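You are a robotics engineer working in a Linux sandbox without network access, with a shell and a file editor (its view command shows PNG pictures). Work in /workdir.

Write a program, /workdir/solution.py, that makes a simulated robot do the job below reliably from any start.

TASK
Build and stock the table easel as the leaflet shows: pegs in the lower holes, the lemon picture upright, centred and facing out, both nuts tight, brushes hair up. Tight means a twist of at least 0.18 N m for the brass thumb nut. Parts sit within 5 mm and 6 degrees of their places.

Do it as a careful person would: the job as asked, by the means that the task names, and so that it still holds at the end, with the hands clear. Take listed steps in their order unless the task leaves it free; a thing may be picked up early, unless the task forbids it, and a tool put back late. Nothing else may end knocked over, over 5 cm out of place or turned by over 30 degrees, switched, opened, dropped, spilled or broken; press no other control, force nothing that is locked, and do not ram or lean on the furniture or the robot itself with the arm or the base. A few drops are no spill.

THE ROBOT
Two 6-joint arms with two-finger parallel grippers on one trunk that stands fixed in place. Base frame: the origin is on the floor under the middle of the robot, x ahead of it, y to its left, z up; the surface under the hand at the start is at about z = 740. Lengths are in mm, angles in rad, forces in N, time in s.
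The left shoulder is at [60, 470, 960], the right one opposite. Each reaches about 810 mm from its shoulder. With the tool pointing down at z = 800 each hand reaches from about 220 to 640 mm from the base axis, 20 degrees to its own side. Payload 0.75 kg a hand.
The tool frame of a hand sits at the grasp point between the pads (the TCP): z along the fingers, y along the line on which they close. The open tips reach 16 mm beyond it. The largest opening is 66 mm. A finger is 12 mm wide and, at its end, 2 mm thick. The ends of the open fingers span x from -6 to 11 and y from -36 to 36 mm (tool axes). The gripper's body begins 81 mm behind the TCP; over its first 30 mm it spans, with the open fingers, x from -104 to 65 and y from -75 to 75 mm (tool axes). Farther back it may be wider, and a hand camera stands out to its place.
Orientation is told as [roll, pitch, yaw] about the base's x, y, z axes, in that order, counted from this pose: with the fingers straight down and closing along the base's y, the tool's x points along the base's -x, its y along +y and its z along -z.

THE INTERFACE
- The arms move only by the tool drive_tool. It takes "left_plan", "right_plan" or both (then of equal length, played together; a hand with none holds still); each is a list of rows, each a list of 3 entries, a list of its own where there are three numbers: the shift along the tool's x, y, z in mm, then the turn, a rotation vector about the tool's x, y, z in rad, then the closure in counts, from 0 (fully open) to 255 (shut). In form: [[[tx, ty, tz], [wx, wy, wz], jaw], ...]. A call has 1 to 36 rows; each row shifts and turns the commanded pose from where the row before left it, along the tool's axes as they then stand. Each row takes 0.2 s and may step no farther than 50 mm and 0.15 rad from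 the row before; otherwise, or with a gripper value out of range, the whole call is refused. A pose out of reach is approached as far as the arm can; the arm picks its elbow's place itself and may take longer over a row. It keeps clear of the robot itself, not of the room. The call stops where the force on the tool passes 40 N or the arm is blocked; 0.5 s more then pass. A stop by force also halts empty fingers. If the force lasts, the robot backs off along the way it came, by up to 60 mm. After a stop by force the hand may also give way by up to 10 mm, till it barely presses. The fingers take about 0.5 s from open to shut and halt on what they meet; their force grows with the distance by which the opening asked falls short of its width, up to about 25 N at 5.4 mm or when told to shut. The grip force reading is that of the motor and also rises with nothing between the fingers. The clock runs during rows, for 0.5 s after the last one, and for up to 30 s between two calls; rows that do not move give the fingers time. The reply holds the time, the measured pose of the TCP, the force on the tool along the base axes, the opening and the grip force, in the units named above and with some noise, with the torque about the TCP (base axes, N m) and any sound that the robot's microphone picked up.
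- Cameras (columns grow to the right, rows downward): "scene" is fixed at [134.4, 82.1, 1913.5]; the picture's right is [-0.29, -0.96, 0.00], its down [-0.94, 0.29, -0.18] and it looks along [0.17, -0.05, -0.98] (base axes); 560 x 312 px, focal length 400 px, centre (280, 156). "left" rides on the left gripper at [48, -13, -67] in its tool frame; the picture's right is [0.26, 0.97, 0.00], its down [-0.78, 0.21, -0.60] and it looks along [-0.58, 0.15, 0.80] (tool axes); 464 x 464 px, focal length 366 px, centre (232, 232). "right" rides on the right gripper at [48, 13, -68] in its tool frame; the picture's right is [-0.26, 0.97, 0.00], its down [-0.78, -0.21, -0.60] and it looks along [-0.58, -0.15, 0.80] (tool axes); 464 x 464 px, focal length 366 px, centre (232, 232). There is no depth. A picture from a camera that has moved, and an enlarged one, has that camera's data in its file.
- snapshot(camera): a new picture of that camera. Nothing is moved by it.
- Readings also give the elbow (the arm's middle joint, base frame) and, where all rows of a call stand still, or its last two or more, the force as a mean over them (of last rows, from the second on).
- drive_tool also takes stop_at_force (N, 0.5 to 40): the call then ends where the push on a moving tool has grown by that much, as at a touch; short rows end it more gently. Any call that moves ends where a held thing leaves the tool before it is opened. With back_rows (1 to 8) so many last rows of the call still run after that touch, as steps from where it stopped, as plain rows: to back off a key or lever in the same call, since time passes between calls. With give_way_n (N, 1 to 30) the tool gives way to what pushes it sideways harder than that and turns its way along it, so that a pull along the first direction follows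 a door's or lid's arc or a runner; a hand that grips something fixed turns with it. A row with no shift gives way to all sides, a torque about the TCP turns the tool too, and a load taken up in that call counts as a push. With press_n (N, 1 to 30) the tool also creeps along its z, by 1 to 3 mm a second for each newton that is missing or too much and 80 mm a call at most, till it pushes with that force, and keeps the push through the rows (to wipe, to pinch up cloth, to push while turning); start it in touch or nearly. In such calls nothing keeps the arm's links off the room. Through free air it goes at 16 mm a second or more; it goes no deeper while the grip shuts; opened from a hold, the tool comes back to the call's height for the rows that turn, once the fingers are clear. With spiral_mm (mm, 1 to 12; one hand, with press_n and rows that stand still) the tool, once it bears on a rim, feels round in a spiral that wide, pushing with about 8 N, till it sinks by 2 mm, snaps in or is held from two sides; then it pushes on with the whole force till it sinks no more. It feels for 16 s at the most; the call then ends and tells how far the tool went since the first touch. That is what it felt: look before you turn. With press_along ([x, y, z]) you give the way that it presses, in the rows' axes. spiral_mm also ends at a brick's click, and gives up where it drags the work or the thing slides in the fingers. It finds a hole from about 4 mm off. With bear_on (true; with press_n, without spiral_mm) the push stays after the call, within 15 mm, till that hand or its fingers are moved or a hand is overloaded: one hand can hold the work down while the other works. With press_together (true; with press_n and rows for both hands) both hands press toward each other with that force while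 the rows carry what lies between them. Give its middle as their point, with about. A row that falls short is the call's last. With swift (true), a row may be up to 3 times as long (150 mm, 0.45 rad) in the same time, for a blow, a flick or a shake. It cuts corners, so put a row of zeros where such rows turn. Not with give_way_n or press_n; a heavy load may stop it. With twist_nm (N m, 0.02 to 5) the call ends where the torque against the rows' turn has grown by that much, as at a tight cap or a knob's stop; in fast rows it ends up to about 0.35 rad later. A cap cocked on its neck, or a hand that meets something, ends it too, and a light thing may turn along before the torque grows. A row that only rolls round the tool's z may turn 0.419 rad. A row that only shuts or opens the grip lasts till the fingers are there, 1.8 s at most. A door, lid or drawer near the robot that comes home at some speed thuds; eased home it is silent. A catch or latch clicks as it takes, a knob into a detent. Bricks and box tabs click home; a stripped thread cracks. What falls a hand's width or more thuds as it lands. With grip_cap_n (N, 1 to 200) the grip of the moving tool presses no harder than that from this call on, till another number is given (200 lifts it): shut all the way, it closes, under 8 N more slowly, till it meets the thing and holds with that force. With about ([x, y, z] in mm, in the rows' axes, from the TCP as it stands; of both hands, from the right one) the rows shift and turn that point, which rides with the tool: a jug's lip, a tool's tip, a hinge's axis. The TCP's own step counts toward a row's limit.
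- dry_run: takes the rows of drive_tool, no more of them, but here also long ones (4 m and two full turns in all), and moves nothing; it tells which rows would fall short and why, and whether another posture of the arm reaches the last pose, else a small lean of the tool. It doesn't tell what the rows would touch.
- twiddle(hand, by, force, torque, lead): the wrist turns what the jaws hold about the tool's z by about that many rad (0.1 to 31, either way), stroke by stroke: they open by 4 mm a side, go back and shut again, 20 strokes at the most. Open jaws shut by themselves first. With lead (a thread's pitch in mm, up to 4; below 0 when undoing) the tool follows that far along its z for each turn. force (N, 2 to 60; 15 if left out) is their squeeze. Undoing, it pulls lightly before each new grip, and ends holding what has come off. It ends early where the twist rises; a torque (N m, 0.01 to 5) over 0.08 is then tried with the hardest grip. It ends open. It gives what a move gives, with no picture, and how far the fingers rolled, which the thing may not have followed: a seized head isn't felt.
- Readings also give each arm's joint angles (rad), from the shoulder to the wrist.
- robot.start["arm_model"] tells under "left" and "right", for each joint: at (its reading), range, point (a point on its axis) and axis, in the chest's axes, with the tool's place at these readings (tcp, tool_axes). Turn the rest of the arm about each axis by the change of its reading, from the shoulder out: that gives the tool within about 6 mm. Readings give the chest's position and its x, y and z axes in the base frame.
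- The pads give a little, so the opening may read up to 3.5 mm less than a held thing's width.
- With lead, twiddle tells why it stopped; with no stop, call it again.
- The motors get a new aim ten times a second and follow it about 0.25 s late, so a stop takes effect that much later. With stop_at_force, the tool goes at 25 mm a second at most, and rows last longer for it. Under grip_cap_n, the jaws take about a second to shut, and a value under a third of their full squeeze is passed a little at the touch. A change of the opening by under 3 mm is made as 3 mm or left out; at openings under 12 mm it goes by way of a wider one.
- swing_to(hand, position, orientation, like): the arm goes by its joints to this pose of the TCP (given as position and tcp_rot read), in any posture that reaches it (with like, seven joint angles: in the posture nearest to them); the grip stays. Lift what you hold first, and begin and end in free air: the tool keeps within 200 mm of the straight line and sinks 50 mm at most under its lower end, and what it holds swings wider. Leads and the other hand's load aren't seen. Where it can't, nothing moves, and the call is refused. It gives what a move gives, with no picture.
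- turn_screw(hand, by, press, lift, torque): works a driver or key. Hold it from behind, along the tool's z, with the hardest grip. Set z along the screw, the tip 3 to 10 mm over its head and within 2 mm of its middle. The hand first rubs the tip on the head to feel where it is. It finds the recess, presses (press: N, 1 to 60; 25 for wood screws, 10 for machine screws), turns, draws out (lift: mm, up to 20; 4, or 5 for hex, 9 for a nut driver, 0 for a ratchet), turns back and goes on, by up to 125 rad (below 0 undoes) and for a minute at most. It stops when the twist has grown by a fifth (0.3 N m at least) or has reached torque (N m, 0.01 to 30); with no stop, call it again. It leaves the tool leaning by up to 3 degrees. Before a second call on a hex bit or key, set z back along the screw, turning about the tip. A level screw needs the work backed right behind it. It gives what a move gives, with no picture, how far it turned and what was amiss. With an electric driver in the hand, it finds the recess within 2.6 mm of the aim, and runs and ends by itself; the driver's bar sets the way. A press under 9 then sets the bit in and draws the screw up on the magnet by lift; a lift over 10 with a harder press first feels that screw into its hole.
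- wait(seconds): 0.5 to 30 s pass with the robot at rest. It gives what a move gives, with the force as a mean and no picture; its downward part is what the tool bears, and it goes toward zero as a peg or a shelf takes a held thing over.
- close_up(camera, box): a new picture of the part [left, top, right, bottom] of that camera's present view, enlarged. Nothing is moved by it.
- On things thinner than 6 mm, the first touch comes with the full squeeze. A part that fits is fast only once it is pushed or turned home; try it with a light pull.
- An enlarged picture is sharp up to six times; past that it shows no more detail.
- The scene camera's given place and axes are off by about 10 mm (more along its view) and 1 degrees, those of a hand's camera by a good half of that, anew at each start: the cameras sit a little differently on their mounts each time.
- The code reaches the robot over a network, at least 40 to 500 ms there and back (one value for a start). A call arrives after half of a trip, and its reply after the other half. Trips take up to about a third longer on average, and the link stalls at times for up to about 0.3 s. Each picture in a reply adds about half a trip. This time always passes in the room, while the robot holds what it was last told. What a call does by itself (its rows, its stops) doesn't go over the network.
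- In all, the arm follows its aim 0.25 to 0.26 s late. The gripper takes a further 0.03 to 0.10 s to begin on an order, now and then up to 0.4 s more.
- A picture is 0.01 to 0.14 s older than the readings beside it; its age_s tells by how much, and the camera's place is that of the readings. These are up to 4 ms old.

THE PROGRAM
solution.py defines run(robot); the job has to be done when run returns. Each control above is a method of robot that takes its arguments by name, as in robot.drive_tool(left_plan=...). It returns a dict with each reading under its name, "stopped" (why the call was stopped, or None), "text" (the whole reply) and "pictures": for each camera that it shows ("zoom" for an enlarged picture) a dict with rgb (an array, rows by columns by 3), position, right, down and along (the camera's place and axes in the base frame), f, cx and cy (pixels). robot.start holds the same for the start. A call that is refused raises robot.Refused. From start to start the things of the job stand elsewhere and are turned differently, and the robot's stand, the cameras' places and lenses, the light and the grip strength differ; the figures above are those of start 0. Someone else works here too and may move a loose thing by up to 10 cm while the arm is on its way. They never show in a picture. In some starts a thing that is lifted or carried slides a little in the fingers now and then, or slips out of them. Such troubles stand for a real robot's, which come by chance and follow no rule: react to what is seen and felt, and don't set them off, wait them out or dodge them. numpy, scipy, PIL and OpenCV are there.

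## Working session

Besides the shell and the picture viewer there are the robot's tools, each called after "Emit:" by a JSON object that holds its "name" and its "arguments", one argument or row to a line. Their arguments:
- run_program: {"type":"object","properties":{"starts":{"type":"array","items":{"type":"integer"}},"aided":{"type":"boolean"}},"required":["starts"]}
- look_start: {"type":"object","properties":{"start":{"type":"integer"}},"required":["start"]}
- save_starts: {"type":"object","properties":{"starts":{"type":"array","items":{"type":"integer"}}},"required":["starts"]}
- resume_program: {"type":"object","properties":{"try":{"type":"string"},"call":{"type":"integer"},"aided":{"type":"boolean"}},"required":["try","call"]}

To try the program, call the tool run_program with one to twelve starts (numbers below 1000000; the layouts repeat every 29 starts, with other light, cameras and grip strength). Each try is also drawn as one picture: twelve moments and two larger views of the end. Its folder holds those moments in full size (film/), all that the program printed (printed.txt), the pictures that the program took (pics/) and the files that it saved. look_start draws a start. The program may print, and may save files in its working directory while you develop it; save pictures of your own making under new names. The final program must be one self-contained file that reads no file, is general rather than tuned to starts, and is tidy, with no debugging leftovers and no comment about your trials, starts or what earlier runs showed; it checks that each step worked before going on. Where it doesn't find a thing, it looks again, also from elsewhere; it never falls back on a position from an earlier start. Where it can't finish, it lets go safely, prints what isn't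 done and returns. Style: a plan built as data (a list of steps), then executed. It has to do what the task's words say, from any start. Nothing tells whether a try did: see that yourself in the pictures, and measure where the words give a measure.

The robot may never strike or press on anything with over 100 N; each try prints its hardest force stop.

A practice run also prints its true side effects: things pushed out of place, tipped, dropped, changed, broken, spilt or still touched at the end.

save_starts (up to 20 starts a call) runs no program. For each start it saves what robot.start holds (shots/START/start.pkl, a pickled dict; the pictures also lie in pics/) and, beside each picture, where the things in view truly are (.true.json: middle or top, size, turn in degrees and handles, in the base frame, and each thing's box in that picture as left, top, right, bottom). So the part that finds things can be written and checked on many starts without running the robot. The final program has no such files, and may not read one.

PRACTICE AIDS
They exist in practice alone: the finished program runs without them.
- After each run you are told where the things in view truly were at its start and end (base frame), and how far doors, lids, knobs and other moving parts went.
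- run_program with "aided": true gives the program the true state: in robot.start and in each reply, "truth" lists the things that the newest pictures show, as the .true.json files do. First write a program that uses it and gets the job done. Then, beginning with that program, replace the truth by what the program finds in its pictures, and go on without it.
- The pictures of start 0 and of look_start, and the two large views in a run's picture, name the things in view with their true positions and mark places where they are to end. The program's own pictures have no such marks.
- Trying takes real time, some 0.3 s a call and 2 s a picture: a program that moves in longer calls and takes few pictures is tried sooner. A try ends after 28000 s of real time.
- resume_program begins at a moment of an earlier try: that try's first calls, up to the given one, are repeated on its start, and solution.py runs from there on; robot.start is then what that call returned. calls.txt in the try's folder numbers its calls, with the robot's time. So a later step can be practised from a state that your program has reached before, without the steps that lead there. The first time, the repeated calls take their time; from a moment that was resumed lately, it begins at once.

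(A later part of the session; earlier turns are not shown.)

Emit:
{"name": "run_program", "arguments": {
  "starts": [44,45,57,49,55,54,47,51,53,35,39,43]
}}

```text
start 44: the program ran to its end; ended at 2747 s after 1158 calls; force stops 0; side effects: ez nut is still touched; picture: runs/042_start44/film.png
truly, at the start (base frame, mm): easel upright middle [492.0, 274.0, 747.0], turned -87.0 degrees; easel upright middle [525.0, 321.0, 747.0], turned -89.0 degrees; ledge peg middle [672.0, -414.0, 763.0], turned 95.0 degrees; canvas ledge middle [565.0, 524.0, 750.0], turned -4.0 degrees; small lemon canvas middle [683.0, -279.0, 811.0], turned -121.0 degrees; canvas clamp middle [489.0, -184.0, 750.0], turned 0.0 degrees; easel head rail middle [569.0, 379.0, 747.0], turned 174.0 degrees; teal water cup middle [397.0, -487.0, 768.0], turned 70.0 degrees; little yellow pot middle [413.0, 21.0, 760.0], turned 134.0 degrees; little green pot middle [497.0, -285.0, 760.0], turned 67.0 degrees; short red brush middle [569.0, -375.0, 819.0], turned -90.0 degrees; short blue brush middle [569.0, -335.0, 819.0], turned -90.0 degrees; brass thumb nut middle [447.0, -100.0, 748.0], turned -180.0 degrees; brass thumb nut middle [480.0, -400.0, 748.0], turned -11.0 degrees; peg holder middle [569.0, -315.0, 752.0], turned -90.0 degrees; canvas holder middle [683.0, -279.0, 752.0], turned -121.0 degrees
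truly, at the end (base frame, mm): easel upright middle [589.0, 181.0, 889.0], turned -79.0 degrees; canvas ledge middle [583.0, 109.0, 832.0], turned -79.0 degrees; small lemon canvas middle [589.0, 108.0, 901.0], turned -79.0 degrees; canvas clamp middle [608.0, 113.0, 966.0], turned -79.0 degrees; easel head rail middle [622.0, 116.0, 998.0], turned 101.0 degrees; teal water cup middle [397.0, -487.0, 768.0], turned 70.0 degrees; little yellow pot middle [413.0, 21.0, 760.0], turned 134.0 degrees; little green pot middle [497.0, -285.0, 760.0], turned 67.0 degrees; short red brush middle [569.0, -375.0, 819.0], turned -90.0 degrees; short blue brush middle [569.0, -335.0, 819.0], turned -90.0 degrees; brass thumb nut middle [611.0, 186.0, 1016.0], turned -73.0 degrees; brass thumb nut middle [637.0, 48.0, 1013.0], turned 124.0 degrees; easel base middle [584.0, 58.0, 767.0], turned -79.0 degrees; leaflet middle [842.0, 380.0, 873.0], turned -79.0 degrees
nut 1: the nut 1 is not where it was
nut 1: the nut 1 is not where it was
CRASH TimeoutError('watchdog')

start 45: the program ran to its end; ended at 2651 s after 1244 calls; force stops 0; side effects: none; picture: runs/042_start45/film.png
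truly, at the start (base frame, mm): easel upright middle [450.0, 417.0, 747.0], turned -87.0 degrees; ledge peg middle [632.0, 205.0, 763.0], turned -112.0 degrees; easel upright middle [457.0, 472.0, 747.0], turned -91.0 degrees; ledge peg middle [524.0, -74.0, 763.0], turned -86.0 degrees; canvas ledge middle [403.0, 684.0, 750.0], turned -90.0 degrees; small lemon canvas middle [662.0, -69.0, 811.0], turned -78.0 degrees; canvas clamp middle [360.0, -45.0, 750.0], turned -8.0 degrees; easel head rail middle [461.0, 545.0, 747.0], turned 178.0 degrees; teal water cup middle [307.0, -156.0, 768.0], turned -149.0 degrees; little yellow pot middle [627.0, -300.0, 760.0], turned 15.0 degrees; little green pot middle [323.0, 136.0, 760.0], turned -6.0 degrees; short red brush middle [432.0, -246.0, 819.0], turned -89.0 degrees; short blue brush middle [431.0, -206.0, 819.0], turned -89.0 degrees; brass thumb nut middle [635.0, 65.0, 748.0], turned 70.0 degrees; brass thumb nut middle [345.0, -260.0, 748.0], turned 58.0 degrees; peg holder middle [430.0, -186.0, 752.0], turned -89.0 degrees
truly, at the end (base frame, mm): ledge peg middle [492.0, 189.0, 816.0], turned 86.0 degrees; easel upright middle [518.0, 189.0, 889.0], turned -90.0 degrees; canvas ledge middle [499.0, 259.0, 832.0], turned -90.0 degrees; small lemon canvas middle [505.0, 259.0, 900.0], turned -90.0 degrees; canvas clamp middle [524.0, 258.0, 965.0], turned -90.0 degrees; easel head rail middle [539.0, 259.0, 998.0], turned 90.0 degrees; teal water cup middle [490.0, 84.0, 788.0], turned -98.0 degrees; little yellow pot middle [438.0, 110.0, 780.0], turned 34.0 degrees; little green pot middle [437.0, 59.0, 780.0], turned -5.0 degrees; short red brush middle [545.0, 109.0, 835.0], turned -142.0 degrees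; short blue brush middle [431.0, -206.0, 819.0], turned -89.0 degrees; brass thumb nut middle [540.0, 189.0, 1013.0], turned 32.0 degrees; brass thumb nut middle [541.0, 328.0, 1013.0], turned 64.0 degrees; peg holder middle [430.0, -186.0, 752.0], turned -89.0 degrees; canvas holder middle [651.0, -73.0, 752.0], turned -79.0 degrees; easel base middle [490.0, 209.0, 767.0], turned -90.0 degrees
peg 1: the peg 1 is not where it was
peg 1: the peg 1 is not where it was
peg 2: the peg 2 cannot be pushed
CRASH TimeoutError('watchdog')

start 57: the program ran to its end; ended at 2702 s after 1179 calls; force stops 0; side effects: none; picture: runs/042_start57/film.png
truly, at the start (base frame, mm): easel upright middle [502.0, 237.0, 747.0], turned -91.0 degrees; ledge peg middle [265.0, -292.0, 763.0], turned 93.0 degrees; easel upright middle [477.0, 287.0, 747.0], turned -88.0 degrees; ledge peg middle [671.0, -149.0, 763.0], turned -162.0 degrees; canvas ledge middle [543.0, 402.0, 750.0], turned -144.0 degrees; small lemon canvas middle [692.0, -336.0, 811.0], turned -95.0 degrees; canvas clamp middle [327.0, -10.0, 750.0], turned 112.0 degrees; easel head rail middle [343.0, 441.0, 747.0], turned -129.0 degrees; teal water cup middle [303.0, -459.0, 768.0], turned -101.0 degrees; little yellow pot middle [384.0, -323.0, 760.0], turned 103.0 degrees; little green pot middle [394.0, -535.0, 760.0], turned -93.0 degrees; short red brush middle [486.0, -422.0, 819.0], turned -89.0 degrees; short blue brush middle [485.0, -382.0, 819.0], turned -89.0 degrees; brass thumb nut middle [641.0, -98.0, 748.0], turned -69.0 degrees; brass thumb nut middle [389.0, -260.0, 748.0], turned -153.0 degrees; easel base middle [514.0, 0.0, 767.0], turned -90.0 degrees
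truly, at the end (base frame, mm): easel upright middle [545.0, 122.0, 889.0], turned -90.0 degrees; ledge peg middle [507.0, 124.0, 814.0], turned -100.0 degrees; easel upright middle [544.0, -18.0, 889.0], turned -90.0 degrees; ledge peg middle [511.0, -16.0, 816.0], turned -71.0 degrees; canvas ledge middle [525.0, 52.0, 831.0], turned -90.0 degrees; small lemon canvas middle [531.0, 53.0, 899.0], turned -90.0 degrees; canvas clamp middle [550.0, 52.0, 964.0], turned -90.0 degrees; easel head rail middle [565.0, 52.0, 998.0], turned 90.0 degrees; teal water cup middle [303.0, -459.0, 768.0], turned -101.0 degrees; little yellow pot middle [384.0, -323.0, 760.0], turned 103.0 degrees; little green pot middle [394.0, -535.0, 760.0], turned -93.0 degrees; short red brush middle [486.0, -422.0, 819.0], turned -89.0 degrees; short blue brush middle [485.0, -382.0, 819.0], turned -89.0 degrees; brass thumb nut middle [567.0, 122.0, 1013.0], turned -111.0 degrees; brass thumb nut middle [566.0, -18.0, 1013.0], turned -73.0 degrees; easel base middle [516.0, 2.0, 767.0], turned -90.0 degrees
peg 2: the right arm cannot go straight there
peg 1: the peg 1 does not go to its place
CRASH TimeoutError('watchdog')

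start 49: the program ran to its end; ended at 2747 s after 1198 calls; force stops 0; side effects: ez pot yellow is still touched; picture: runs/042_start49/film.png
truly, at the start (base frame, mm): easel upright middle [449.0, 380.0, 747.0], turned -96.0 degrees; ledge peg middle [369.0, -152.0, 763.0], turned 85.0 degrees; easel upright middle [414.0, 446.0, 747.0], turned -91.0 degrees; ledge peg middle [359.0, -193.0, 763.0], turned 102.0 degrees; canvas ledge middle [482.0, 630.0, 750.0], turned 122.0 degrees; small lemon canvas middle [677.0, -66.0, 811.0], turned -63.0 degrees; canvas clamp middle [453.0, -83.0, 750.0], turned 3.0 degrees; easel head rail middle [450.0, 492.0, 747.0], turned -1.0 degrees; teal water cup middle [372.0, 32.0, 768.0], turned 173.0 degrees; little yellow pot middle [323.0, 169.0, 760.0], turned -67.0 degrees; little green pot middle [348.0, -280.0, 760.0], turned -27.0 degrees; short red brush middle [452.0, -287.0, 819.0], turned -96.0 degrees; short blue brush middle [456.0, -247.0, 819.0], turned -96.0 degrees; brass thumb nut middle [266.0, 12.0, 748.0], turned 60.0 degrees; brass thumb nut middle [586.0, -197.0, 748.0], turned -137.0 degrees; easel base middle [514.0, 150.0, 767.0], turned -90.0 degrees
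truly, at the end (base frame, mm): easel upright middle [554.0, 270.0, 889.0], turned -91.0 degrees; ledge peg middle [516.0, 267.0, 814.0], turned -82.0 degrees; easel upright middle [552.0, 131.0, 889.0], turned -91.0 degrees; ledge peg middle [514.0, 127.0, 814.0], turned 96.0 degrees; canvas ledge middle [532.0, 200.0, 830.0], turned -91.0 degrees; small lemon canvas middle [539.0, 199.0, 898.0], turned -91.0 degrees; canvas clamp middle [558.0, 200.0, 962.0], turned -91.0 degrees; easel head rail middle [574.0, 200.0, 998.0], turned 89.0 degrees; teal water cup middle [372.0, 32.0, 768.0], turned 173.0 degrees; little yellow pot middle [472.0, 51.0, 780.0], turned -46.0 degrees; little green pot middle [471.0, 2.0, 780.0], turned -89.0 degrees; short red brush middle [452.0, -287.0, 819.0], turned -96.0 degrees; short blue brush middle [456.0, -247.0, 819.0], turned -96.0 degrees; brass thumb nut middle [576.0, 269.0, 1013.0], turned 112.0 degrees; brass thumb nut middle [574.0, 130.0, 1013.0], turned -168.0 degrees; easel base middle [525.0, 151.0, 767.0], turned -91.0 degrees
peg 1: the peg 1 does not go to its place
CRASH TimeoutError('watchdog')

start 55: the program ran to its end; ended at 2620 s after 1127 calls; force stops 0; side effects: ez pot green is still touched; picture: runs/042_start55/film.png
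truly, at the start (base frame, mm): easel upright middle [490.0, 327.0, 747.0], turned -88.0 degrees; ledge peg middle [449.0, 40.0, 763.0], turned 48.0 degrees; easel upright middle [494.0, 401.0, 747.0], turned -80.0 degrees; canvas ledge middle [448.0, 500.0, 750.0], turned 171.0 degrees; small lemon canvas middle [695.0, -191.0, 811.0], turned -116.0 degrees; canvas clamp middle [476.0, -134.0, 750.0], turned 3.0 degrees; easel head rail middle [381.0, 178.0, 747.0], turned 52.0 degrees; teal water cup middle [520.0, -440.0, 768.0], turned 169.0 degrees; little yellow pot middle [438.0, -341.0, 760.0], turned 114.0 degrees; little green pot middle [390.0, -256.0, 760.0], turned 82.0 degrees; short red brush middle [508.0, -330.0, 819.0], turned -95.0 degrees; short blue brush middle [512.0, -290.0, 819.0], turned -95.0 degrees; brass thumb nut middle [340.0, -157.0, 748.0], turned 39.0 degrees; brass thumb nut middle [373.0, -414.0, 748.0], turned 133.0 degrees; peg holder middle [514.0, -270.0, 752.0], turned -95.0 degrees; easel base middle [564.0, 100.0, 767.0], turned -90.0 degrees
truly, at the end (base frame, mm): canvas ledge middle [572.0, 150.0, 832.0], turned -91.0 degrees; small lemon canvas middle [578.0, 149.0, 901.0], turned -91.0 degrees; canvas clamp middle [597.0, 149.0, 966.0], turned -91.0 degrees; easel head rail middle [611.0, 149.0, 998.0], turned 89.0 degrees; teal water cup middle [520.0, -440.0, 768.0], turned 169.0 degrees; little yellow pot middle [438.0, -341.0, 760.0], turned 114.0 degrees; little green pot middle [507.0, -49.0, 780.0], turned 18.0 degrees; short red brush middle [508.0, -330.0, 819.0], turned -95.0 degrees; short blue brush middle [512.0, -290.0, 819.0], turned -95.0 degrees; brass thumb nut middle [614.0, 218.0, 1013.0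], turned 57.0 degrees; brass thumb nut middle [611.0, 79.0, 1013.0], turned -125.0 degrees; easel base middle [563.0, 100.0, 767.0], turned -91.0 degrees; peg holder middle [514.0, -270.0, 752.0], turned -95.0 degrees; canvas holder middle [693.0, -190.0, 752.0], turned -115.0 degrees
CRASH TimeoutError('watchdog')

start 54: the program ran to its end; ended at 853 s after 445 calls; force stops 0; side effects: none; picture: runs/042_start54/film.png
truly, at the start (base frame, mm): easel upright middle [500.0, 426.0, 747.0], turned -97.0 degrees; ledge peg middle [424.0, 197.0, 763.0], turned 26.0 degrees; easel upright middle [477.0, 511.0, 747.0], turned -93.0 degrees; ledge peg middle [456.0, 238.0, 763.0], turned -68.0 degrees; canvas ledge middle [487.0, 666.0, 750.0], turned 169.0 degrees; small lemon canvas middle [607.0, -163.0, 811.0], turned -73.0 degrees; canvas clamp middle [359.0, 173.0, 750.0], turned 91.0 degrees; easel head rail middle [524.0, 573.0, 747.0], turned 173.0 degrees; teal water cup middle [376.0, -110.0, 768.0], turned -134.0 degrees; little yellow pot middle [494.0, -37.0, 760.0], turned -62.0 degrees; little green pot middle [396.0, -288.0, 760.0], turned -95.0 degrees; short red brush middle [491.0, -237.0, 819.0], turned -99.0 degrees; short blue brush middle [497.0, -198.0, 819.0], turned -99.0 degrees; brass thumb nut middle [429.0, 8.0, 748.0], turned 17.0 degrees; easel base middle [564.0, 200.0, 767.0], turned -90.0 degrees; peg holder middle [500.0, -178.0, 752.0], turned -99.0 degrees
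truly, at the end (base frame, mm): easel upright middle [592.0, 180.0, 889.0], turned -90.0 degrees; easel upright middle [592.0, 320.0, 889.0], turned -90.0 degrees; canvas ledge middle [571.0, 251.0, 833.0], turned -90.0 degrees; small lemon canvas middle [605.0, -325.0, 748.0], turned -151.0 degrees; canvas clamp middle [359.0, 173.0, 750.0], turned 91.0 degrees; easel head rail middle [524.0, 573.0, 747.0], turned 173.0 degrees; short red brush middle [491.0, -237.0, 819.0], turned -99.0 degrees; short blue brush middle [497.0, -198.0, 819.0], turned -99.0 degrees
canvas: the canvas is not where it was
canvas: the canvas is not where it was
canvas: the canvas is not where it was
canvas: the canvas is not where it was
canvas: there is no way to grasp the canvas
canvas: there is no way to grasp the canvas
canvas: there is no way to grasp the canvas
canvas: there is no way to grasp the canvas
canvas: there is no way to grasp the canvas
GAVE UP canvas: given up

start 47: the program ran to its end; ended at 2547 s after 1208 calls; force stops 0; side effects: none; picture: runs/042_start47/film.png
truly, at the start (base frame, mm): easel upright middle [416.0, 372.0, 747.0], turned -86.0 degrees; ledge peg middle [593.0, -43.0, 763.0], turned 7.0 degrees; easel upright middle [394.0, 426.0, 747.0], turned -89.0 degrees; ledge peg middle [317.0, -348.0, 763.0], turned -37.0 degrees; canvas ledge middle [372.0, 627.0, 750.0], turned -41.0 degrees; small lemon canvas middle [543.0, -179.0, 811.0], turned -96.0 degrees; canvas clamp middle [362.0, -97.0, 750.0], turned -12.0 degrees; easel head rail middle [362.0, 502.0, 747.0], turned -177.0 degrees; teal water cup middle [349.0, -291.0, 768.0], turned -8.0 degrees; little yellow pot middle [322.0, -206.0, 760.0], turned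 60.0 degrees; little green pot middle [270.0, 232.0, 760.0], turned -97.0 degrees; short red brush middle [440.0, -313.0, 819.0], turned -87.0 degrees; short blue brush middle [438.0, -273.0, 819.0], turned -87.0 degrees; brass thumb nut middle [290.0, -8.0, 748.0], turned 161.0 degrees; brass thumb nut middle [322.0, 47.0, 748.0], turned -32.0 degrees; peg holder middle [437.0, -253.0, 752.0], turned -87.0 degrees
truly, at the end (base frame, mm): easel upright middle [492.0, 270.0, 889.0], turned -90.0 degrees; ledge peg middle [466.0, 130.0, 816.0], turned 89.0 degrees; easel upright middle [491.0, 130.0, 889.0], turned -90.0 degrees; ledge peg middle [466.0, 271.0, 816.0], turned -94.0 degrees; canvas ledge middle [472.0, 201.0, 832.0], turned -90.0 degrees; small lemon canvas middle [476.0, 202.0, 901.0], turned -90.0 degrees; canvas clamp middle [496.0, 200.0, 965.0], turned -90.0 degrees; easel head rail middle [512.0, 201.0, 998.0], turned -90.0 degrees; teal water cup middle [464.0, 26.0, 788.0], turned 90.0 degrees; little yellow pot middle [411.0, 51.0, 780.0], turned -150.0 degrees; little green pot middle [411.0, 0.0, 780.0], turned -40.0 degrees; short red brush middle [519.0, 50.0, 835.0], turned -127.0 degrees; short blue brush middle [518.0, 0.0, 835.0], turned -5.0 degrees; brass thumb nut middle [514.0, 270.0, 1013.0], turned -172.0 degrees; brass thumb nut middle [513.0, 130.0, 1013.0], turned 54.0 degrees
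clamp: the clamp is not where it was
clamp: the clamp is not where it was
ASTRAY clamp

start 51: the program ran to its end; ended at 2707 s after 1171 calls; force stops 0; side effects: none; picture: runs/042_start51/film.png
truly, at the start (base frame, mm): easel upright middle [502.0, 411.0, 747.0], turned -92.0 degrees; ledge peg middle [410.0, 110.0, 763.0], turned -10.0 degrees; easel upright middle [447.0, 464.0, 747.0], turned -95.0 degrees; ledge peg middle [412.0, -88.0, 763.0], turned -67.0 degrees; canvas ledge middle [551.0, 692.0, 750.0], turned -118.0 degrees; small lemon canvas middle [686.0, -21.0, 811.0], turned -119.0 degrees; canvas clamp middle [407.0, -35.0, 750.0], turned 2.0 degrees; easel head rail middle [505.0, 537.0, 747.0], turned 0.0 degrees; teal water cup middle [381.0, -241.0, 768.0], turned -5.0 degrees; little yellow pot middle [379.0, -333.0, 760.0], turned -24.0 degrees; little green pot middle [312.0, 147.0, 760.0], turned -87.0 degrees; short red brush middle [469.0, -225.0, 819.0], turned -90.0 degrees; short blue brush middle [469.0, -185.0, 819.0], turned -90.0 degrees; brass thumb nut middle [628.0, -139.0, 748.0], turned 25.0 degrees; brass thumb nut middle [302.0, -231.0, 748.0], turned 148.0 degrees; peg holder middle [469.0, -165.0, 752.0], turned -90.0 degrees
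truly, at the end (base frame, mm): easel upright middle [543.0, 181.0, 889.0], turned -91.0 degrees; ledge peg middle [519.0, 321.0, 816.0], turned -95.0 degrees; easel upright middle [545.0, 320.0, 889.0], turned -91.0 degrees; ledge peg middle [504.0, 180.0, 812.0], turned -51.0 degrees; canvas ledge middle [524.0, 250.0, 831.0], turned -92.0 degrees; small lemon canvas middle [531.0, 248.0, 899.0], turned -91.0 degrees; canvas clamp middle [550.0, 250.0, 964.0], turned -91.0 degrees; easel head rail middle [565.0, 251.0, 998.0], turned -91.0 degrees; teal water cup middle [381.0, -241.0, 768.0], turned -5.0 degrees; little yellow pot middle [379.0, -333.0, 760.0], turned -24.0 degrees; little green pot middle [462.0, 52.0, 780.0], turned -76.0 degrees; short red brush middle [469.0, -225.0, 819.0], turned -90.0 degrees; short blue brush middle [469.0, -185.0, 819.0], turned -90.0 degrees; brass thumb nut middle [567.0, 320.0, 1013.0], turned -158.0 degrees; peg holder middle [469.0, -165.0, 752.0], turned -90.0 degrees; easel base middle [516.0, 201.0, 767.0], turned -91.0 degrees
clamp: the clamp does not sit in its place
nut 2: the nut 2 is not where it was
peg 1: the peg 1 is not seen on the easel
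peg 1: the peg 1 is not seen on the easel
CRASH TimeoutError('watchdog')

start 53: the program ran to its end; ended at 2853 s after 1178 calls; force stops 0; side effects: none; picture: runs/042_start53/film.png
truly, at the start (base frame, mm): easel upright middle [453.0, 225.0, 747.0], turned -85.0 degrees; ledge peg middle [401.0, -190.0, 763.0], turned 84.0 degrees; easel upright middle [450.0, 280.0, 747.0], turned -90.0 degrees; ledge peg middle [379.0, -79.0, 763.0], turned -127.0 degrees; canvas ledge middle [465.0, 369.0, 750.0], turned 159.0 degrees; small lemon canvas middle [550.0, -285.0, 811.0], turned -95.0 degrees; canvas clamp middle [402.0, -244.0, 750.0], turned 2.0 degrees; easel head rail middle [461.0, 533.0, 747.0], turned -147.0 degrees; teal water cup middle [381.0, -473.0, 768.0], turned 94.0 degrees; little yellow pot middle [358.0, -326.0, 760.0], turned -158.0 degrees; little green pot middle [352.0, -24.0, 760.0], turned 127.0 degrees; short red brush middle [466.0, -467.0, 819.0], turned -89.0 degrees; short blue brush middle [465.0, -427.0, 819.0], turned -89.0 degrees; brass thumb nut middle [653.0, -432.0, 748.0], turned -141.0 degrees; brass thumb nut middle [289.0, -167.0, 748.0], turned 159.0 degrees; peg holder middle [465.0, -407.0, 752.0], turned -89.0 degrees
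truly, at the end (base frame, mm): easel upright middle [542.0, -20.0, 889.0], turned -90.0 degrees; ledge peg middle [504.0, -21.0, 813.0], turned -89.0 degrees; easel upright middle [542.0, 119.0, 889.0], turned -90.0 degrees; canvas ledge middle [521.0, 50.0, 829.0], turned -90.0 degrees; small lemon canvas middle [528.0, 52.0, 898.0], turned -90.0 degrees; canvas clamp middle [547.0, 49.0, 962.0], turned -90.0 degrees; easel head rail middle [563.0, 50.0, 998.0], turned 90.0 degrees; teal water cup middle [381.0, -473.0, 768.0], turned 94.0 degrees; little yellow pot middle [358.0, -326.0, 760.0], turned -158.0 degrees; little green pot middle [352.0, -24.0, 760.0], turned 127.0 degrees; short red brush middle [466.0, -467.0, 819.0], turned -89.0 degrees; short blue brush middle [465.0, -427.0, 819.0], turned -89.0 degrees; brass thumb nut middle [564.0, -20.0, 1013.0], turned -172.0 degrees; brass thumb nut middle [565.0, 119.0, 1013.0], turned -72.0 degrees; easel base middle [514.0, 0.0, 767.0], turned -90.0 degrees; leaflet middle [716.0, 305.0, 873.0], turned -86.0 degrees
canvas: the canvas is not where it was
canvas: the canvas is not where it was
canvas: the canvas is not where it was
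canvas: the canvas is not where it was
clamp: the clamp is not where it was
clamp: the clamp is not where it was
nut 1: the right arm was stopped in row 7 (right hand): the held thing left the tool; the commanded pose is now the measured one
the nut 1 has slipped out of the hand
CRASH TimeoutError('watchdog')

start 35: the program ran to its end; ended at 2874 s after 1119 calls; force stops 0; side effects: ez nut is still touched; picture: runs/042_start35/film.png
truly, at the start (base frame, mm): easel upright middle [513.0, 388.0, 747.0], turned -92.0 degrees; ledge peg middle [568.0, -69.0, 763.0], turned 75.0 degrees; easel upright middle [499.0, 430.0, 747.0], turned -90.0 degrees; ledge peg middle [546.0, -304.0, 763.0], turned 89.0 degrees; canvas ledge middle [462.0, 496.0, 750.0], turned -175.0 degrees; small lemon canvas middle [706.0, -135.0, 811.0], turned -61.0 degrees; canvas clamp middle [398.0, 231.0, 750.0], turned 99.0 degrees; easel head rail middle [537.0, 674.0, 747.0], turned -167.0 degrees; teal water cup middle [589.0, -377.0, 768.0], turned -71.0 degrees; little yellow pot middle [382.0, -315.0, 760.0], turned 59.0 degrees; little green pot middle [373.0, -232.0, 760.0], turned -175.0 degrees; short red brush middle [457.0, -252.0, 819.0], turned -104.0 degrees; short blue brush middle [467.0, -213.0, 819.0], turned -104.0 degrees; brass thumb nut middle [629.0, -265.0, 748.0], turned -93.0 degrees; brass thumb nut middle [617.0, -98.0, 748.0], turned -93.0 degrees; easel base middle [564.0, 150.0, 767.0], turned -90.0 degrees
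truly, at the end (base frame, mm): easel upright middle [592.0, 130.0, 889.0], turned -90.0 degrees; easel upright middle [592.0, 270.0, 889.0], turned -90.0 degrees; canvas ledge middle [572.0, 201.0, 832.0], turned -90.0 degrees; small lemon canvas middle [578.0, 201.0, 901.0], turned -90.0 degrees; canvas clamp middle [598.0, 200.0, 965.0], turned -90.0 degrees; easel head rail middle [613.0, 201.0, 998.0], turned 90.0 degrees; teal water cup middle [589.0, -377.0, 768.0], turned -71.0 degrees; short red brush middle [457.0, -252.0, 819.0], turned -104.0 degrees; short blue brush middle [467.0, -213.0, 819.0], turned -104.0 degrees; brass thumb nut middle [614.0, 270.0, 1014.0], turned 1.0 degrees; brass thumb nut middle [614.0, 130.0, 1013.0], turned -161.0 degrees; leaflet middle [785.0, 400.0, 873.0], turned -90.0 degrees; easel base middle [564.0, 150.0, 767.0], turned -90.0 degrees
CRASH TimeoutError('watchdog')

start 39: the program ran to its end; ended at 2761 s after 1170 calls; force stops 0; side effects: ez nut is still touched; picture: runs/042_start39/film.png
truly, at the start (base frame, mm): easel upright middle [493.0, 370.0, 747.0], turned -92.0 degrees; easel upright middle [419.0, 424.0, 747.0], turned -94.0 degrees; ledge peg middle [396.0, 163.0, 763.0], turned 23.0 degrees; canvas ledge middle [519.0, 507.0, 750.0], turned 167.0 degrees; small lemon canvas middle [637.0, -125.0, 811.0], turned -126.0 degrees; canvas clamp middle [388.0, -88.0, 750.0], turned 3.0 degrees; easel head rail middle [471.0, 703.0, 747.0], turned -18.0 degrees; teal water cup middle [379.0, -238.0, 768.0], turned 25.0 degrees; little yellow pot middle [306.0, -159.0, 760.0], turned -72.0 degrees; little green pot middle [406.0, -157.0, 760.0], turned -156.0 degrees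; short red brush middle [472.0, -299.0, 819.0], turned -90.0 degrees; short blue brush middle [473.0, -259.0, 819.0], turned -90.0 degrees; brass thumb nut middle [316.0, 111.0, 748.0], turned 128.0 degrees; peg holder middle [473.0, -239.0, 752.0], turned -90.0 degrees; easel base middle [514.0, 150.0, 767.0], turned -90.0 degrees
truly, at the end (base frame, mm): easel upright middle [547.0, 269.0, 889.0], turned -91.0 degrees; canvas ledge middle [526.0, 201.0, 832.0], turned -91.0 degrees; small lemon canvas middle [532.0, 201.0, 900.0], turned -91.0 degrees; canvas clamp middle [551.0, 199.0, 965.0], turned -91.0 degrees; easel head rail middle [566.0, 199.0, 998.0], turned -91.0 degrees; teal water cup middle [379.0, -238.0, 768.0], turned 25.0 degrees; little yellow pot middle [306.0, -159.0, 760.0], turned -72.0 degrees; little green pot middle [406.0, -157.0, 760.0], turned -156.0 degrees; brass thumb nut middle [569.0, 268.0, 1013.0], turned 30.0 degrees; easel base middle [517.0, 151.0, 767.0], turned -91.0 degrees; leaflet middle [787.0, 408.0, 873.0], turned -91.0 degrees
peg 1: the right arm cannot go straight there
peg 1: the right arm did not get where it was sent
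clamp: no way was found for the left arm
clamp: the clamp is not where it was
clamp: the clamp is not where it was
CRASH TimeoutError('watchdog')

start 43: the program ran to its end; ended at 2610 s after 1192 calls; force stops 0; side effects: ez brush red is still touched; picture: runs/042_start43/film.png
truly, at the start (base frame, mm): easel upright middle [446.0, 373.0, 747.0], turned -88.0 degrees; ledge peg middle [627.0, -170.0, 763.0], turned -45.0 degrees; easel upright middle [398.0, 418.0, 747.0], turned -92.0 degrees; canvas ledge middle [385.0, 620.0, 750.0], turned 157.0 degrees; small lemon canvas middle [694.0, -109.0, 811.0], turned -82.0 degrees; canvas clamp middle [362.0, 93.0, 750.0], turned -69.0 degrees; easel head rail middle [451.0, 491.0, 747.0], turned 160.0 degrees; teal water cup middle [361.0, -286.0, 768.0], turned 35.0 degrees; little yellow pot middle [329.0, -63.0, 760.0], turned -61.0 degrees; little green pot middle [342.0, -404.0, 760.0], turned 180.0 degrees; short red brush middle [473.0, -268.0, 819.0], turned -87.0 degrees; short blue brush middle [471.0, -228.0, 819.0], turned -87.0 degrees; brass thumb nut middle [380.0, -148.0, 748.0], turned 108.0 degrees; brass thumb nut middle [640.0, -349.0, 748.0], turned -88.0 degrees; peg holder middle [470.0, -208.0, 752.0], turned -87.0 degrees; easel base middle [514.0, 150.0, 767.0], turned -90.0 degrees
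truly, at the end (base frame, mm): easel upright middle [541.0, 130.0, 889.0], turned -91.0 degrees; ledge peg middle [515.0, 131.0, 816.0], turned 85.0 degrees; canvas ledge middle [522.0, 200.0, 832.0], turned -91.0 degrees; small lemon canvas middle [529.0, 199.0, 901.0], turned -91.0 degrees; canvas clamp middle [548.0, 199.0, 966.0], turned -91.0 degrees; easel head rail middle [563.0, 200.0, 998.0], turned 89.0 degrees; teal water cup middle [513.0, 25.0, 788.0], turned -164.0 degrees; little yellow pot middle [461.0, 50.0, 780.0], turned -37.0 degrees; little green pot middle [460.0, 1.0, 780.0], turned 110.0 degrees; short red brush middle [568.0, 49.0, 874.0], turned -55.0 degrees; short blue brush middle [471.0, -228.0, 819.0], turned -87.0 degrees; brass thumb nut middle [565.0, 269.0, 1013.0], turned 66.0 degrees; brass thumb nut middle [563.0, 130.0, 1013.0], turned 34.0 degrees; easel base middle [514.0, 150.0, 767.0], turned -91.0 degrees; canvas holder middle [684.0, -112.0, 752.0], turned -83.0 degrees; peg holder middle [470.0, -208.0, 752.0], turned -87.0 degrees
upright 2: the upright 2 is not where it was
CRASH TimeoutError('watchdog')
```

```bash
cd /workdir; for s in 44 45 57 49 55 54 47 51 53 35 39 43; do echo "== $s"; grep CHECKPOINT runs/042_start$s/log.txt | awk '{printf "%s:%s/%s ", $4,$5,$10}' | sed 's/t=//g'; echo; tail -1 runs/042_start$s/log.txt; done
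```

```text
== 44
0:192.8/479 0:352.4/901 0:373.6/937 1:468.3/1148 1:497.9/1193 2:575.9/1367 2:611.1/1416 3:669.0/1537 3:692.7/1582 4:771.8/1769 4:808.4/1827 5:897.9/2122 5:934.7/2182 5:952.2/2219 6:995.2/2322 7:1039.5/2382 7:1065.5/2431 7:1094.3/2489 8:1159.8/2649 8:1210.5/2716 8:1233.6/2744 9:1309.8/2887 9:1365.3/2988 9:1429.5/3098 9:1457.2/3145 9:1484.9/3201 9:1512.9/3245 10:1581.5/3397 11:2444.7/5278 11:2461.5/5304 12:2560.5/5547 
c1158 p383 END wall 6006 cpu 333
== 45
0:165.7/443 0:347.6/934 0:367.4/965 1:398.9/1048 1:420.7/1082 2:540.2/1329 2:599.6/1427 2:619.9/1461 3:650.1/1540 3:671.1/1573 4:737.2/1728 4:767.2/1772 5:838.3/2003 5:882.6/2073 5:908.1/2123 6:947.1/2222 7:988.4/2277 7:1008.6/2306 8:1072.2/2478 8:1100.8/2520 9:1198.2/2703 9:1220.6/2731 10:1263.2/2817 11:1720.0/3996 11:1762.5/4063 11:1790.2/4108 12:1832.8/4222 13:2230.5/5152 14:2237.5/5163 15:2356.6/5355 16:2364.9/5366 16:2380.4/5392 17:2423.2/5504 17:2448.2/5546 18:2487.3/5652 18:2516.8/5695 19:2552.6/5813 19:2586.8/5861 20:2636.8/5980 
c1244 p466 END wall 6002 cpu 365
== 57
0:126.6/335 0:223.3/615 0:248.3/647 1:287.8/726 1:311.9/759 2:345.6/852 2:369.9/890 3:432.4/1044 3:450.8/1074 4:768.0/1707 4:806.3/1776 4:833.2/1817 5:921.5/2096 5:952.4/2145 6:1000.4/2263 7:1010.6/2277 7:1049.1/2350 7:1066.7/2381 8:1118.8/2518 8:1157.0/2580 8:1173.8/2611 9:1263.8/2762 9:1287.8/2791 10:1342.9/2919 11:1985.0/4455 11:2011.7/4485 12:2064.6/4587 13:2562.2/5768 
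c1179 p393 END wall 6004 cpu 257
== 49
0:232.0/543 0:247.9/606 0:262.3/627 1:309.5/724 1:337.9/769 2:392.2/900 2:418.7/939 3:527.1/1159 3:558.1/1204 4:600.0/1305 4:635.4/1356 5:710.4/1590 5:747.1/1651 6:798.1/1795 7:811.3/1815 7:867.7/1921 7:895.0/1964 8:952.8/2132 8:975.9/2167 9:1033.5/2317 9:1085.2/2408 9:1119.5/2455 10:1177.8/2581 11:1681.9/3754 11:1705.3/3793 12:1755.3/3925 13:2227.9/5059 14:2495.8/5480 15:2540.4/5561 16:2551.0/5578 16:2584.9/5624 17:2689.0/5876 17:2709.4/5910 
c1198 p425 END wall 6003 cpu 255
== 55
0:153.5/387 0:174.4/482 0:187.5/505 1:283.7/703 1:304.5/729 2:386.0/907 2:415.0/952 3:505.3/1151 3:528.6/1187 4:580.6/1308 4:625.1/1383 4:643.7/1416 5:736.6/1705 5:777.0/1778 5:795.2/1819 6:829.0/1914 7:839.7/1933 7:875.7/2000 7:895.3/2046 8:969.5/2253 8:1006.1/2316 8:1028.5/2359 9:1082.1/2490 9:1129.3/2578 9:1158.4/2623 10:1213.0/2727 11:1895.6/4299 11:1916.4/4335 12:1958.0/4439 13:2445.4/5628 14:2455.8/5645 15:2460.5/5655 16:2465.6/5663 16:2492.5/5703 
c1127 p368 END wall 6001 cpu 225
== 54
0:124.4/336 0:155.0/475 0:172.1/502 1:203.7/580 1:225.6/611 2:259.8/696 2:281.1/728 3:341.1/852 3:359.7/883 4:415.3/1011 4:468.1/1109 4:489.1/1146 5:575.6/1409 5:622.8/1492 5:684.9/1657 
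c445 p207 END wall 2003 cpu 197
== 47
0:165.0/410 0:253.6/645 0:271.0/672 1:303.7/743 1:325.2/772 2:371.5/881 2:393.0/914 3:453.1/1055 3:511.9/1163 3:543.1/1210 4:585.8/1310 4:629.6/1383 4:649.6/1413 5:722.4/1644 5:761.1/1707 5:784.0/1756 6:820.6/1856 7:834.0/1877 7:890.5/1976 8:954.2/2154 8:976.4/2190 9:1018.5/2311 9:1045.8/2351 10:1083.8/2455 11:1505.5/3444 11:1529.6/3481 12:1573.3/3599 13:1990.8/4625 14:2007.1/4649 15:2029.3/4677 16:2033.7/4683 16:2058.4/4712 17:2099.8/4792 17:2125.5/4822 18:2186.4/4959 18:2210.5/4995 19:2259.0/5126 19:2297.1/5178 20:2407.3/5417 20:2428.9/5450 21:2470.7/5549 22:2499.8/5597 23:2513.8/5617 
c1208 p467 END wall 5667 cpu 294
== 51
0:231.3/562 0:246.6/624 0:274.9/659 1:325.2/767 1:345.6/800 2:435.1/999 2:460.3/1039 3:505.4/1141 3:530.3/1180 4:635.5/1406 4:688.4/1499 4:709.3/1541 5:788.8/1806 5:819.3/1863 5:843.7/1913 6:895.9/2052 7:909.5/2072 7:929.7/2107 7:1070.0/2433 8:1094.6/2518 8:1119.0/2554 9:1187.0/2675 9:1240.0/2748 9:1268.2/2781 10:1306.6/2894 11:1771.8/4055 11:1861.8/4213 11:1894.3/4261 12:1944.6/4377 13:2396.3/5433 14:2498.6/5603 15:2511.1/5621 16:2567.4/5700 16:2595.1/5745 17:2696.4/5988 
c1171 p441 END wall 6001 cpu 267
== 53
0:412.5/855 0:429.6/888 0:444.8/915 1:642.3/1320 1:661.6/1347 2:702.8/1443 2:726.7/1482 3:812.5/1672 3:843.1/1716 4:936.9/1922 4:993.4/2010 4:1012.2/2040 5:1177.2/2476 5:1258.8/2596 6:1310.4/2679 7:1320.9/2687 7:1387.9/2769 7:1411.4/2806 8:1465.1/2950 8:1508.5/3022 8:1527.0/3059 9:1592.9/3232 9:1652.9/3318 10:1698.1/3434 11:2366.7/4833 11:2399.1/4875 12:2452.2/5010 
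c1178 p422 END wall 6000 cpu 311
== 35
0:216.8/502 0:244.9/612 0:261.8/636 1:462.6/1047 1:495.2/1091 2:563.1/1247 2:620.5/1331 2:648.4/1373 3:702.6/1513 3:767.9/1625 3:799.4/1675 4:873.1/1849 4:922.6/1930 4:945.7/1970 5:1067.2/2293 5:1125.8/2394 5:1155.9/2450 6:1200.9/2546 7:1214.5/2562 7:1274.3/2626 7:1294.0/2647 8:1351.1/2761 8:1405.6/2855 8:1434.5/2905 9:1598.3/3284 9:1661.8/3387 9:1701.3/3442 10:1768.2/3601 11:2432.1/5036 11:2474.3/5100 11:2500.3/5137 12:2565.4/5274 
c1119 p390 END wall 6018 cpu 242
== 39
0:229.2/576 0:249.4/659 0:270.5/686 1:306.1/758 1:325.9/796 2:382.1/928 2:409.9/970 2:813.5/1752 2:838.8/1791 3:885.3/1913 3:916.4/1964 4:1022.7/2190 4:1069.8/2263 4:1098.3/2305 5:1188.2/2561 5:1223.4/2610 5:1242.2/2640 6:1276.6/2691 7:1290.1/2704 7:1321.9/2745 7:1376.6/2854 8:1436.0/3020 8:1455.9/3056 9:1701.2/3584 9:1727.0/3624 10:1773.0/3747 11:2286.8/4871 11:2333.7/4951 11:2365.3/4996 12:2422.0/5129 
c1170 p402 END wall 6011 cpu 268
== 43
0:265.0/631 0:284.5/678 0:304.7/704 1:337.3/801 1:386.4/892 2:426.6/999 2:447.0/1032 3:564.3/1275 3:593.9/1315 4:676.0/1498 4:719.5/1577 4:737.9/1609 5:838.6/1928 5:873.2/1989 5:899.3/2044 6:937.3/2149 7:969.2/2197 7:985.6/2224 8:1032.2/2360 8:1058.8/2402 9:1176.0/2634 9:1224.4/2695 9:1252.0/2728 10:1305.1/2853 11:1785.8/4070 11:1804.5/4101 12:1856.0/4232 13:2296.1/5287 14:2302.7/5299 15:2314.5/5316 16:2318.8/5325 16:2338.4/5353 17:2403.1/5508 17:2425.8/5542 18:2469.7/5656 18:2489.8/5688 19:2562.0/5919 19:2598.1/5976 
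c1192 p450 END wall 6000 cpu 276
```

```bash
cd /workdir; cat lg.sh; awk '/STEP nut 1 Tightening/,/STEP nut 2 Threading/' runs/042_start47/log.txt | cut -c1-170 | head -90
```

```text
#!/bin/bash
# lg.sh RUN_startS lo hi [width]: log between calls
awk -v lo=$2 -v hi=$3 '{c=substr($1,2)+0; if(c>=lo&&c<=hi&&$0!~/CHECKPOINT|  found |   jolt /){$2="";print}}' runs/$1/log.txt | sed 's/-0\.00/0/g;s/0\.00/0/g' | cut -c1-${4:-170}
c591 p265 STEP nut 1 Tightening
c591 p265 strokes [[2.40 3.18] [2.00 1.23] [1.70 1.23] [1.40 1.18] [1.10 1.15] [0.80 0.92] [0.60 0.46] [0.40 0.24]] 2.00
c595 p266   see [True True] 0.96 0.64 6.61 (0.04 70.05)
c597 p267   see [True True] 0.79 0.63 6.31 (0.17 70.08)
c599 p267 stroke 6.31 0.00 2.00 (1.49 -1.16 -0.36) (0.54 0.02 0.69) -0.02
c602 p268   see [True True] 0.83 0.81 5.54 (-0.18 70.47)
c604 p268 stroke 5.54 2.00 2.00 (0.43 -0.89 -0.05) (0.36 -0.47 1.08) 0.09
c607 p269   see [True True] 0.96 0.70 5.42 (0.26 69.73)
c609 p269 stroke 5.42 4.00 2.00 (-0.98 -0.19 0.08) (1.12 -0.14 0.84) 0.02
c612 p270   see [True True] 0.96 0.77 5.12 (0.56 69.32)
c614 p270 stroke 5.12 6.00 2.00 (-1.03 -0.01 -0.91) (-0.11 -1.42 1.21) -0.03
c617 p271   see [True True] 0.94 0.78 4.81 (0.33 69.57)
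c619 p271 stroke 4.81 8.00 2.00 (-0.79 1.02 0.35) (0.50 -1.01 1.13) -0.00
c622 p272   see [True True] 0.95 0.79 4.54 (0.31 69.88)
c624 p272 stroke 4.54 10.00 2.00 (0.31 -0.32 -0.32) (0.76 0.05 0.44) 0.17
c627 p273   see [True True] 0.94 0.77 4.19 (0.41 69.63)
c629 p273 stroke 4.19 12.00 2.00 (0.22 0.51 0.24) (0.88 -0.17 1.18) 0.00
c632 p274   see [True True] 0.95 0.76 3.96 (0.37 69.53)
c634 p274 stroke 3.96 14.00 2.00 (0.22 0.70 0.07) (0.79 -0.23 1.38) -0.04
c637 p275   see [True True] 0.90 0.78 3.55 (0.43 69.75)
c639 p275 stroke 3.55 16.00 2.00 (0.19 0.04 0.72) (0.27 -0.57 1.49) 0.04
c642 p276   see [True True] 0.98 0.77 3.33 (0.45 69.70)
c644 p276 stroke 3.33 18.00 2.00 (-0.21 -0.66 -1.09) (0.95 -0.62 0.76) 0.02
c647 p277   see [True True] 0.93 0.75 3.03 (0.45 69.75)
c649 p277 stroke 3.03 20.00 2.00 (-0.13 0.18 -0.53) (-0.03 0.51 0.45) 0.07
c652 p278   see [True True] 0.96 0.65 2.52 (0.11 70.19)
c654 p278 stroke 2.52 22.00 2.00 (-1.02 0.77 -0.29) (0.50 0.08 0.71) 0.10
c657 p279   see [True True] 0.97 0.76 2.33 (0.41 69.87)
c659 p279 stroke 2.33 24.00 2.00 (-0.16 -0.49 0.32) (1.12 -0.91 0.53) 0.06
c662 p280   see [True True] 0.90 0.63 1.77 (0.49 69.53)
c664 p280 stroke 1.77 26.00 2.00 (-0.01 -0.35 -0.12) (1.44 0.33 -0.39) 0.10
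c667 p281   see [True True] 0.79 0.53 1.28 (0.18 70.57)
c669 p281 stroke 1.28 28.00 2.00 (0.59 -1.30 1.25) (2.01 0.13 -0.31) 0.09
c672 p282     jolt rail [0.64 0.68]
c672 p282   see [True True] 0.99 0.76 1.22 (0.23 70.69)
c674 p282 stroke 1.22 30.00 2.00 (0.52 -1.65 -0.33) (1.65 0.37 -0.34) 0.10
c677 p283   see [True True] 0.95 0.78 1.01 (0.04 70.65)
c679 p283 stroke 1.01 32.00 2.00 (0.00 -0.20 0.66) (1.27 -0.12 0.18) 0.00
c682 p284   see [True True] 1.00 0.69 0.66 (0.26 70.58)
c685 p284     piece 0.40 -0.05 (-1.00 0.70 0.40) (0.38 -0.00 0.24)
c686 p284     piece 0.80 0.03 (1.60 -1.20 0.80) (0.48 0.00 0.18)
c687 p284     piece 1.20 0.04 (-1.20 1.30 -0.70) (-0.05 -0.14 1.39)
c688 p284     piece 1.60 0.12 (-4.30 1.50 -0.10) (-0.31 0.84 0.96)
c689 p284     piece 2.00 0.05 (-8.80 3.40 -0.50) (-0.38 0.15 1.44)
c689 p284 stroke 0.66 34.00 2.00 (1.32 -0.25 -0.10) (-0.38 0.15 1.44) 0.04
c692 p285   see [True True] 0.94 0.79 0.46 (0.26 70.43)
c694 p285     piece 0.40 0.14 (2.30 -1.50 1.30) (0.32 0.48 0.12)
c695 p285     piece 0.80 0.01 (2.10 -2.90 0.80) (-0.30 0.39 0.30)
c696 p285     piece 1.20 0.06 (-2.60 0.70 -0.40) (0.96 -0.65 0.40)
c697 p285     piece 1.60 0.26 (-4.10 0.80 -0.20) (0.35 -0.03 -0.18)
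c698 p285     piece 2.00 0.14 (-6.30 2.50 -0.30) (1.32 1.89 -1.23)
c698 p285 stroke 0.46 36.00 2.00 (-1.47 0.57 0.62) (1.32 1.89 -1.23) 0.12
c701 p286   see [True True] 0.86 0.67 0.22 (0.12 70.71)
c703 p286     piece 0.40 0.15 (2.50 -3.30 1.50) (-0.60 0.71 -0.34)
c704 p286     piece 0.80 0.08 (2.80 -1.80 0.20) (-1.00 1.16 -1.59)
c705 p286     piece 1.20 0.30 (-2.00 -1.50 0.30) (1.93 5.33 -2.68)
c705 p286 stroke 0.22 38.00 1.20 (0.86 1.13 0.67) (1.93 5.33 -2.68) 0.18
c708 p287   see [True True] 0.99 0.74 0.32 (0.14 70.66)
c710 p287     piece 0.40 0.02 (-0.80 1.00 0.50) (-0.35 0.02 0.20)
c711 p287     piece 0.80 0.13 (3.80 -2.90 0.80) (0.17 1.60 -0.53)
c712 p287     piece 1.20 0.37 (-0.40 -3.80 0.20) (2.55 5.64 -2.63)
c712 p287 stroke 0.32 39.20 1.20 (-0.52 -0.66 0.10) (2.55 5.64 -2.63) 0.18
c715 p288   see [True True] 0.83 0.67 0.26 (0.16 70.59)
c718 p288     piece 0.40 0.29 (3.10 -3.00 2.50) (0.13 0.31 -0.43)
c719 p288     piece 0.80 0.28 (-0.30 -1.00 0.00) (-0.11 0.53 -0.65)
c720 p288     piece 1.20 0.29 (-1.30 -3.10 -0.60) (0.75 7.04 -2.73)
c720 p288 stroke 0.26 40.40 1.20 (-0.90 1.22 -0.29) (0.75 7.04 -2.73) 0.29
c723 p289   see [True True] 0.88 0.75 0.26 (0.21 70.62)
c725 p289 truth [] [] []
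c726 p289 CHECKPOINT 11 t=1505.5 1505.5_0.96_-0.87 rows 4743 wall 3444 cpu 219 mb 286
c726 p289 STEP nut 2 Threading
```

```bash
cd /workdir; for s in 44 45 57 49 55 47 51 53 35 39 43; do echo "== $s"; grep "strokes" runs/042_start$s/log.txt | cut -c1-200; done; head -5 runs/042_start47/calls.txt; sed -n 600,625p runs/042_start47/calls.txt | cut -c1-200
```

```text
== 44
c741 p298 strokes [[2.40 inf] [2.00 inf] [1.70 inf] [1.40 inf] [1.10 inf] [0.80 2.34] [0.60 0.60] [0.40 0.60]] 0.80
c1102 p372 strokes [[2.40 inf] [2.00 inf] [1.70 1.17] [1.40 1.14] [1.10 1.10] [0.80 0.80] [0.60 0.34] [0.40 0.34]] 1.70
== 45
c659 p295 strokes [[2.40 2.09] [2.00 1.36] [1.70 1.27] [1.40 1.29] [1.10 1.22] [0.80 0.98] [0.60 0.42] [0.40 0.23]] 2.00
c867 p341 strokes [[2.40 1.75] [2.00 1.51] [1.70 1.47] [1.40 1.42] [1.10 1.29] [0.80 0.44] [0.60 0.37] [0.40 0.27]] 2.40
== 57
c679 p291 strokes [[2.40 inf] [2.00 inf] [1.70 inf] [1.40 2.49] [1.10 0.76] [0.80 0.75] [0.60 0.73] [0.40 0.40]] 1.10
c951 p349 strokes [[2.40 inf] [2.00 1.60] [1.70 1.24] [1.40 1.16] [1.10 1.12] [0.80 0.79] [0.60 0.42] [0.40 0.42]] 2.00
== 49
c602 p263 strokes [[2.40 inf] [2.00 2.36] [1.70 1.09] [1.40 1.06] [1.10 1.01] [0.80 1.01] [0.60 0.34] [0.40 0.21]] 1.70
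c811 p307 strokes [[2.40 2.70] [2.00 1.47] [1.70 1.50] [1.40 1.44] [1.10 1.39] [0.80 0.35] [0.60 0.33] [0.40 0.29]] 2.00
== 55
c632 p265 strokes [[2.40 inf] [2.00 inf] [1.70 inf] [1.40 2.00] [1.10 1.20] [0.80 0.74] [0.60 0.72] [0.40 0.53]] 1.40
c882 p314 strokes [[2.40 inf] [2.00 1.43] [1.70 1.15] [1.40 1.12] [1.10 1.06] [0.80 0.64] [0.60 0.39] [0.40 0.39]] 2.00
== 47
c591 p265 strokes [[2.40 3.18] [2.00 1.23] [1.70 1.23] [1.40 1.18] [1.10 1.15] [0.80 0.92] [0.60 0.46] [0.40 0.24]] 2.00
c764 p305 strokes [[2.40 1.96] [2.00 1.55] [1.70 1.51] [1.40 1.47] [1.10 1.37] [0.80 0.44] [0.60 0.40] [0.40 0.39]] 2.40
== 51
c664 p308 strokes [[2.40 8.87] [2.00 1.33] [1.70 1.28] [1.40 1.28] [1.10 1.28] [0.80 1.09] [0.60 0.52] [0.40 0.37]] 2.00
c891 p364 strokes [[2.40 2.83] [2.00 1.16] [1.70 1.15] [1.40 1.09] [1.10 1.09] [0.80 0.42] [0.60 0.23] [0.40 0.23]] 2.00
== 53
c790 p344 strokes [[2.40 inf] [2.00 inf] [1.70 inf] [1.40 5.03] [1.10 0.80] [0.80 0.74] [0.60 0.71] [0.40 0.54]] 1.10
c1054 p400 strokes [[2.40 inf] [2.00 1.86] [1.70 1.21] [1.40 1.18] [1.10 1.14] [0.80 0.73] [0.60 0.44] [0.40 0.45]] 1.70
== 35
c772 p320 strokes [[2.40 inf] [2.00 inf] [1.70 10.22] [1.40 0.86] [1.10 0.83] [0.80 0.81] [0.60 0.77] [0.40 0.20]] 1.40
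c1034 p374 strokes [[2.40 5.31] [2.00 1.26] [1.70 1.14] [1.40 1.10] [1.10 1.07] [0.80 0.63] [0.60 0.40] [0.40 0.36]] 2.00
== 39
c825 p333 strokes [[2.40 inf] [2.00 2.71] [1.70 1.26] [1.40 1.24] [1.10 1.23] [0.80 1.20] [0.60 0.40] [0.40 0.25]] 1.70
c1065 p382 strokes [[2.40 2.38] [2.00 1.18] [1.70 1.13] [1.40 1.11] [1.10 1.08] [0.80 0.63] [0.60 0.25] [0.40 0.34]] 2.00
== 43
c669 p301 strokes [[2.40 inf] [2.00 9.14] [1.70 1.29] [1.40 1.19] [1.10 1.13] [0.80 1.10] [0.60 0.53] [0.40 0.26]] 1.70
c870 p346 strokes [[2.40 2.49] [2.00 1.39] [1.70 1.36] [1.40 1.36] [1.10 1.31] [0.80 0.49] [0.60 0.35] [0.40 0.35]] 2.00
1 0.8 s swing_to
2 1.6 s swing_to
3 4.8 s drive_tool
4 8.0 s drive_tool
5 8.1 s snapshot
600 1105.3 s drive_tool
601 1112.2 s drive_tool
602 1112.2 s snapshot
603 1113.7 s drive_tool
604 1121.1 s drive_tool
605 1122.1 s drive_tool
606 1129.0 s drive_tool
607 1129.1 s snapshot
608 1130.5 s drive_tool
609 1138.0 s drive_tool
610 1139.0 s drive_tool
611 1145.8 s drive_tool
612 1145.9 s snapshot
613 1147.3 s drive_tool
614 1154.7 s drive_tool
615 1155.7 s drive_tool
616 1162.5 s drive_tool
617 1162.6 s snapshot
618 1164.0 s drive_tool
619 1171.4 s drive_tool
620 1172.4 s drive_tool
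621 1179.3 s drive_tool
622 1179.4 s snapshot
623 1181.3 s drive_tool
624 1188.7 s drive_tool
625 1189.7 s drive_tool
```

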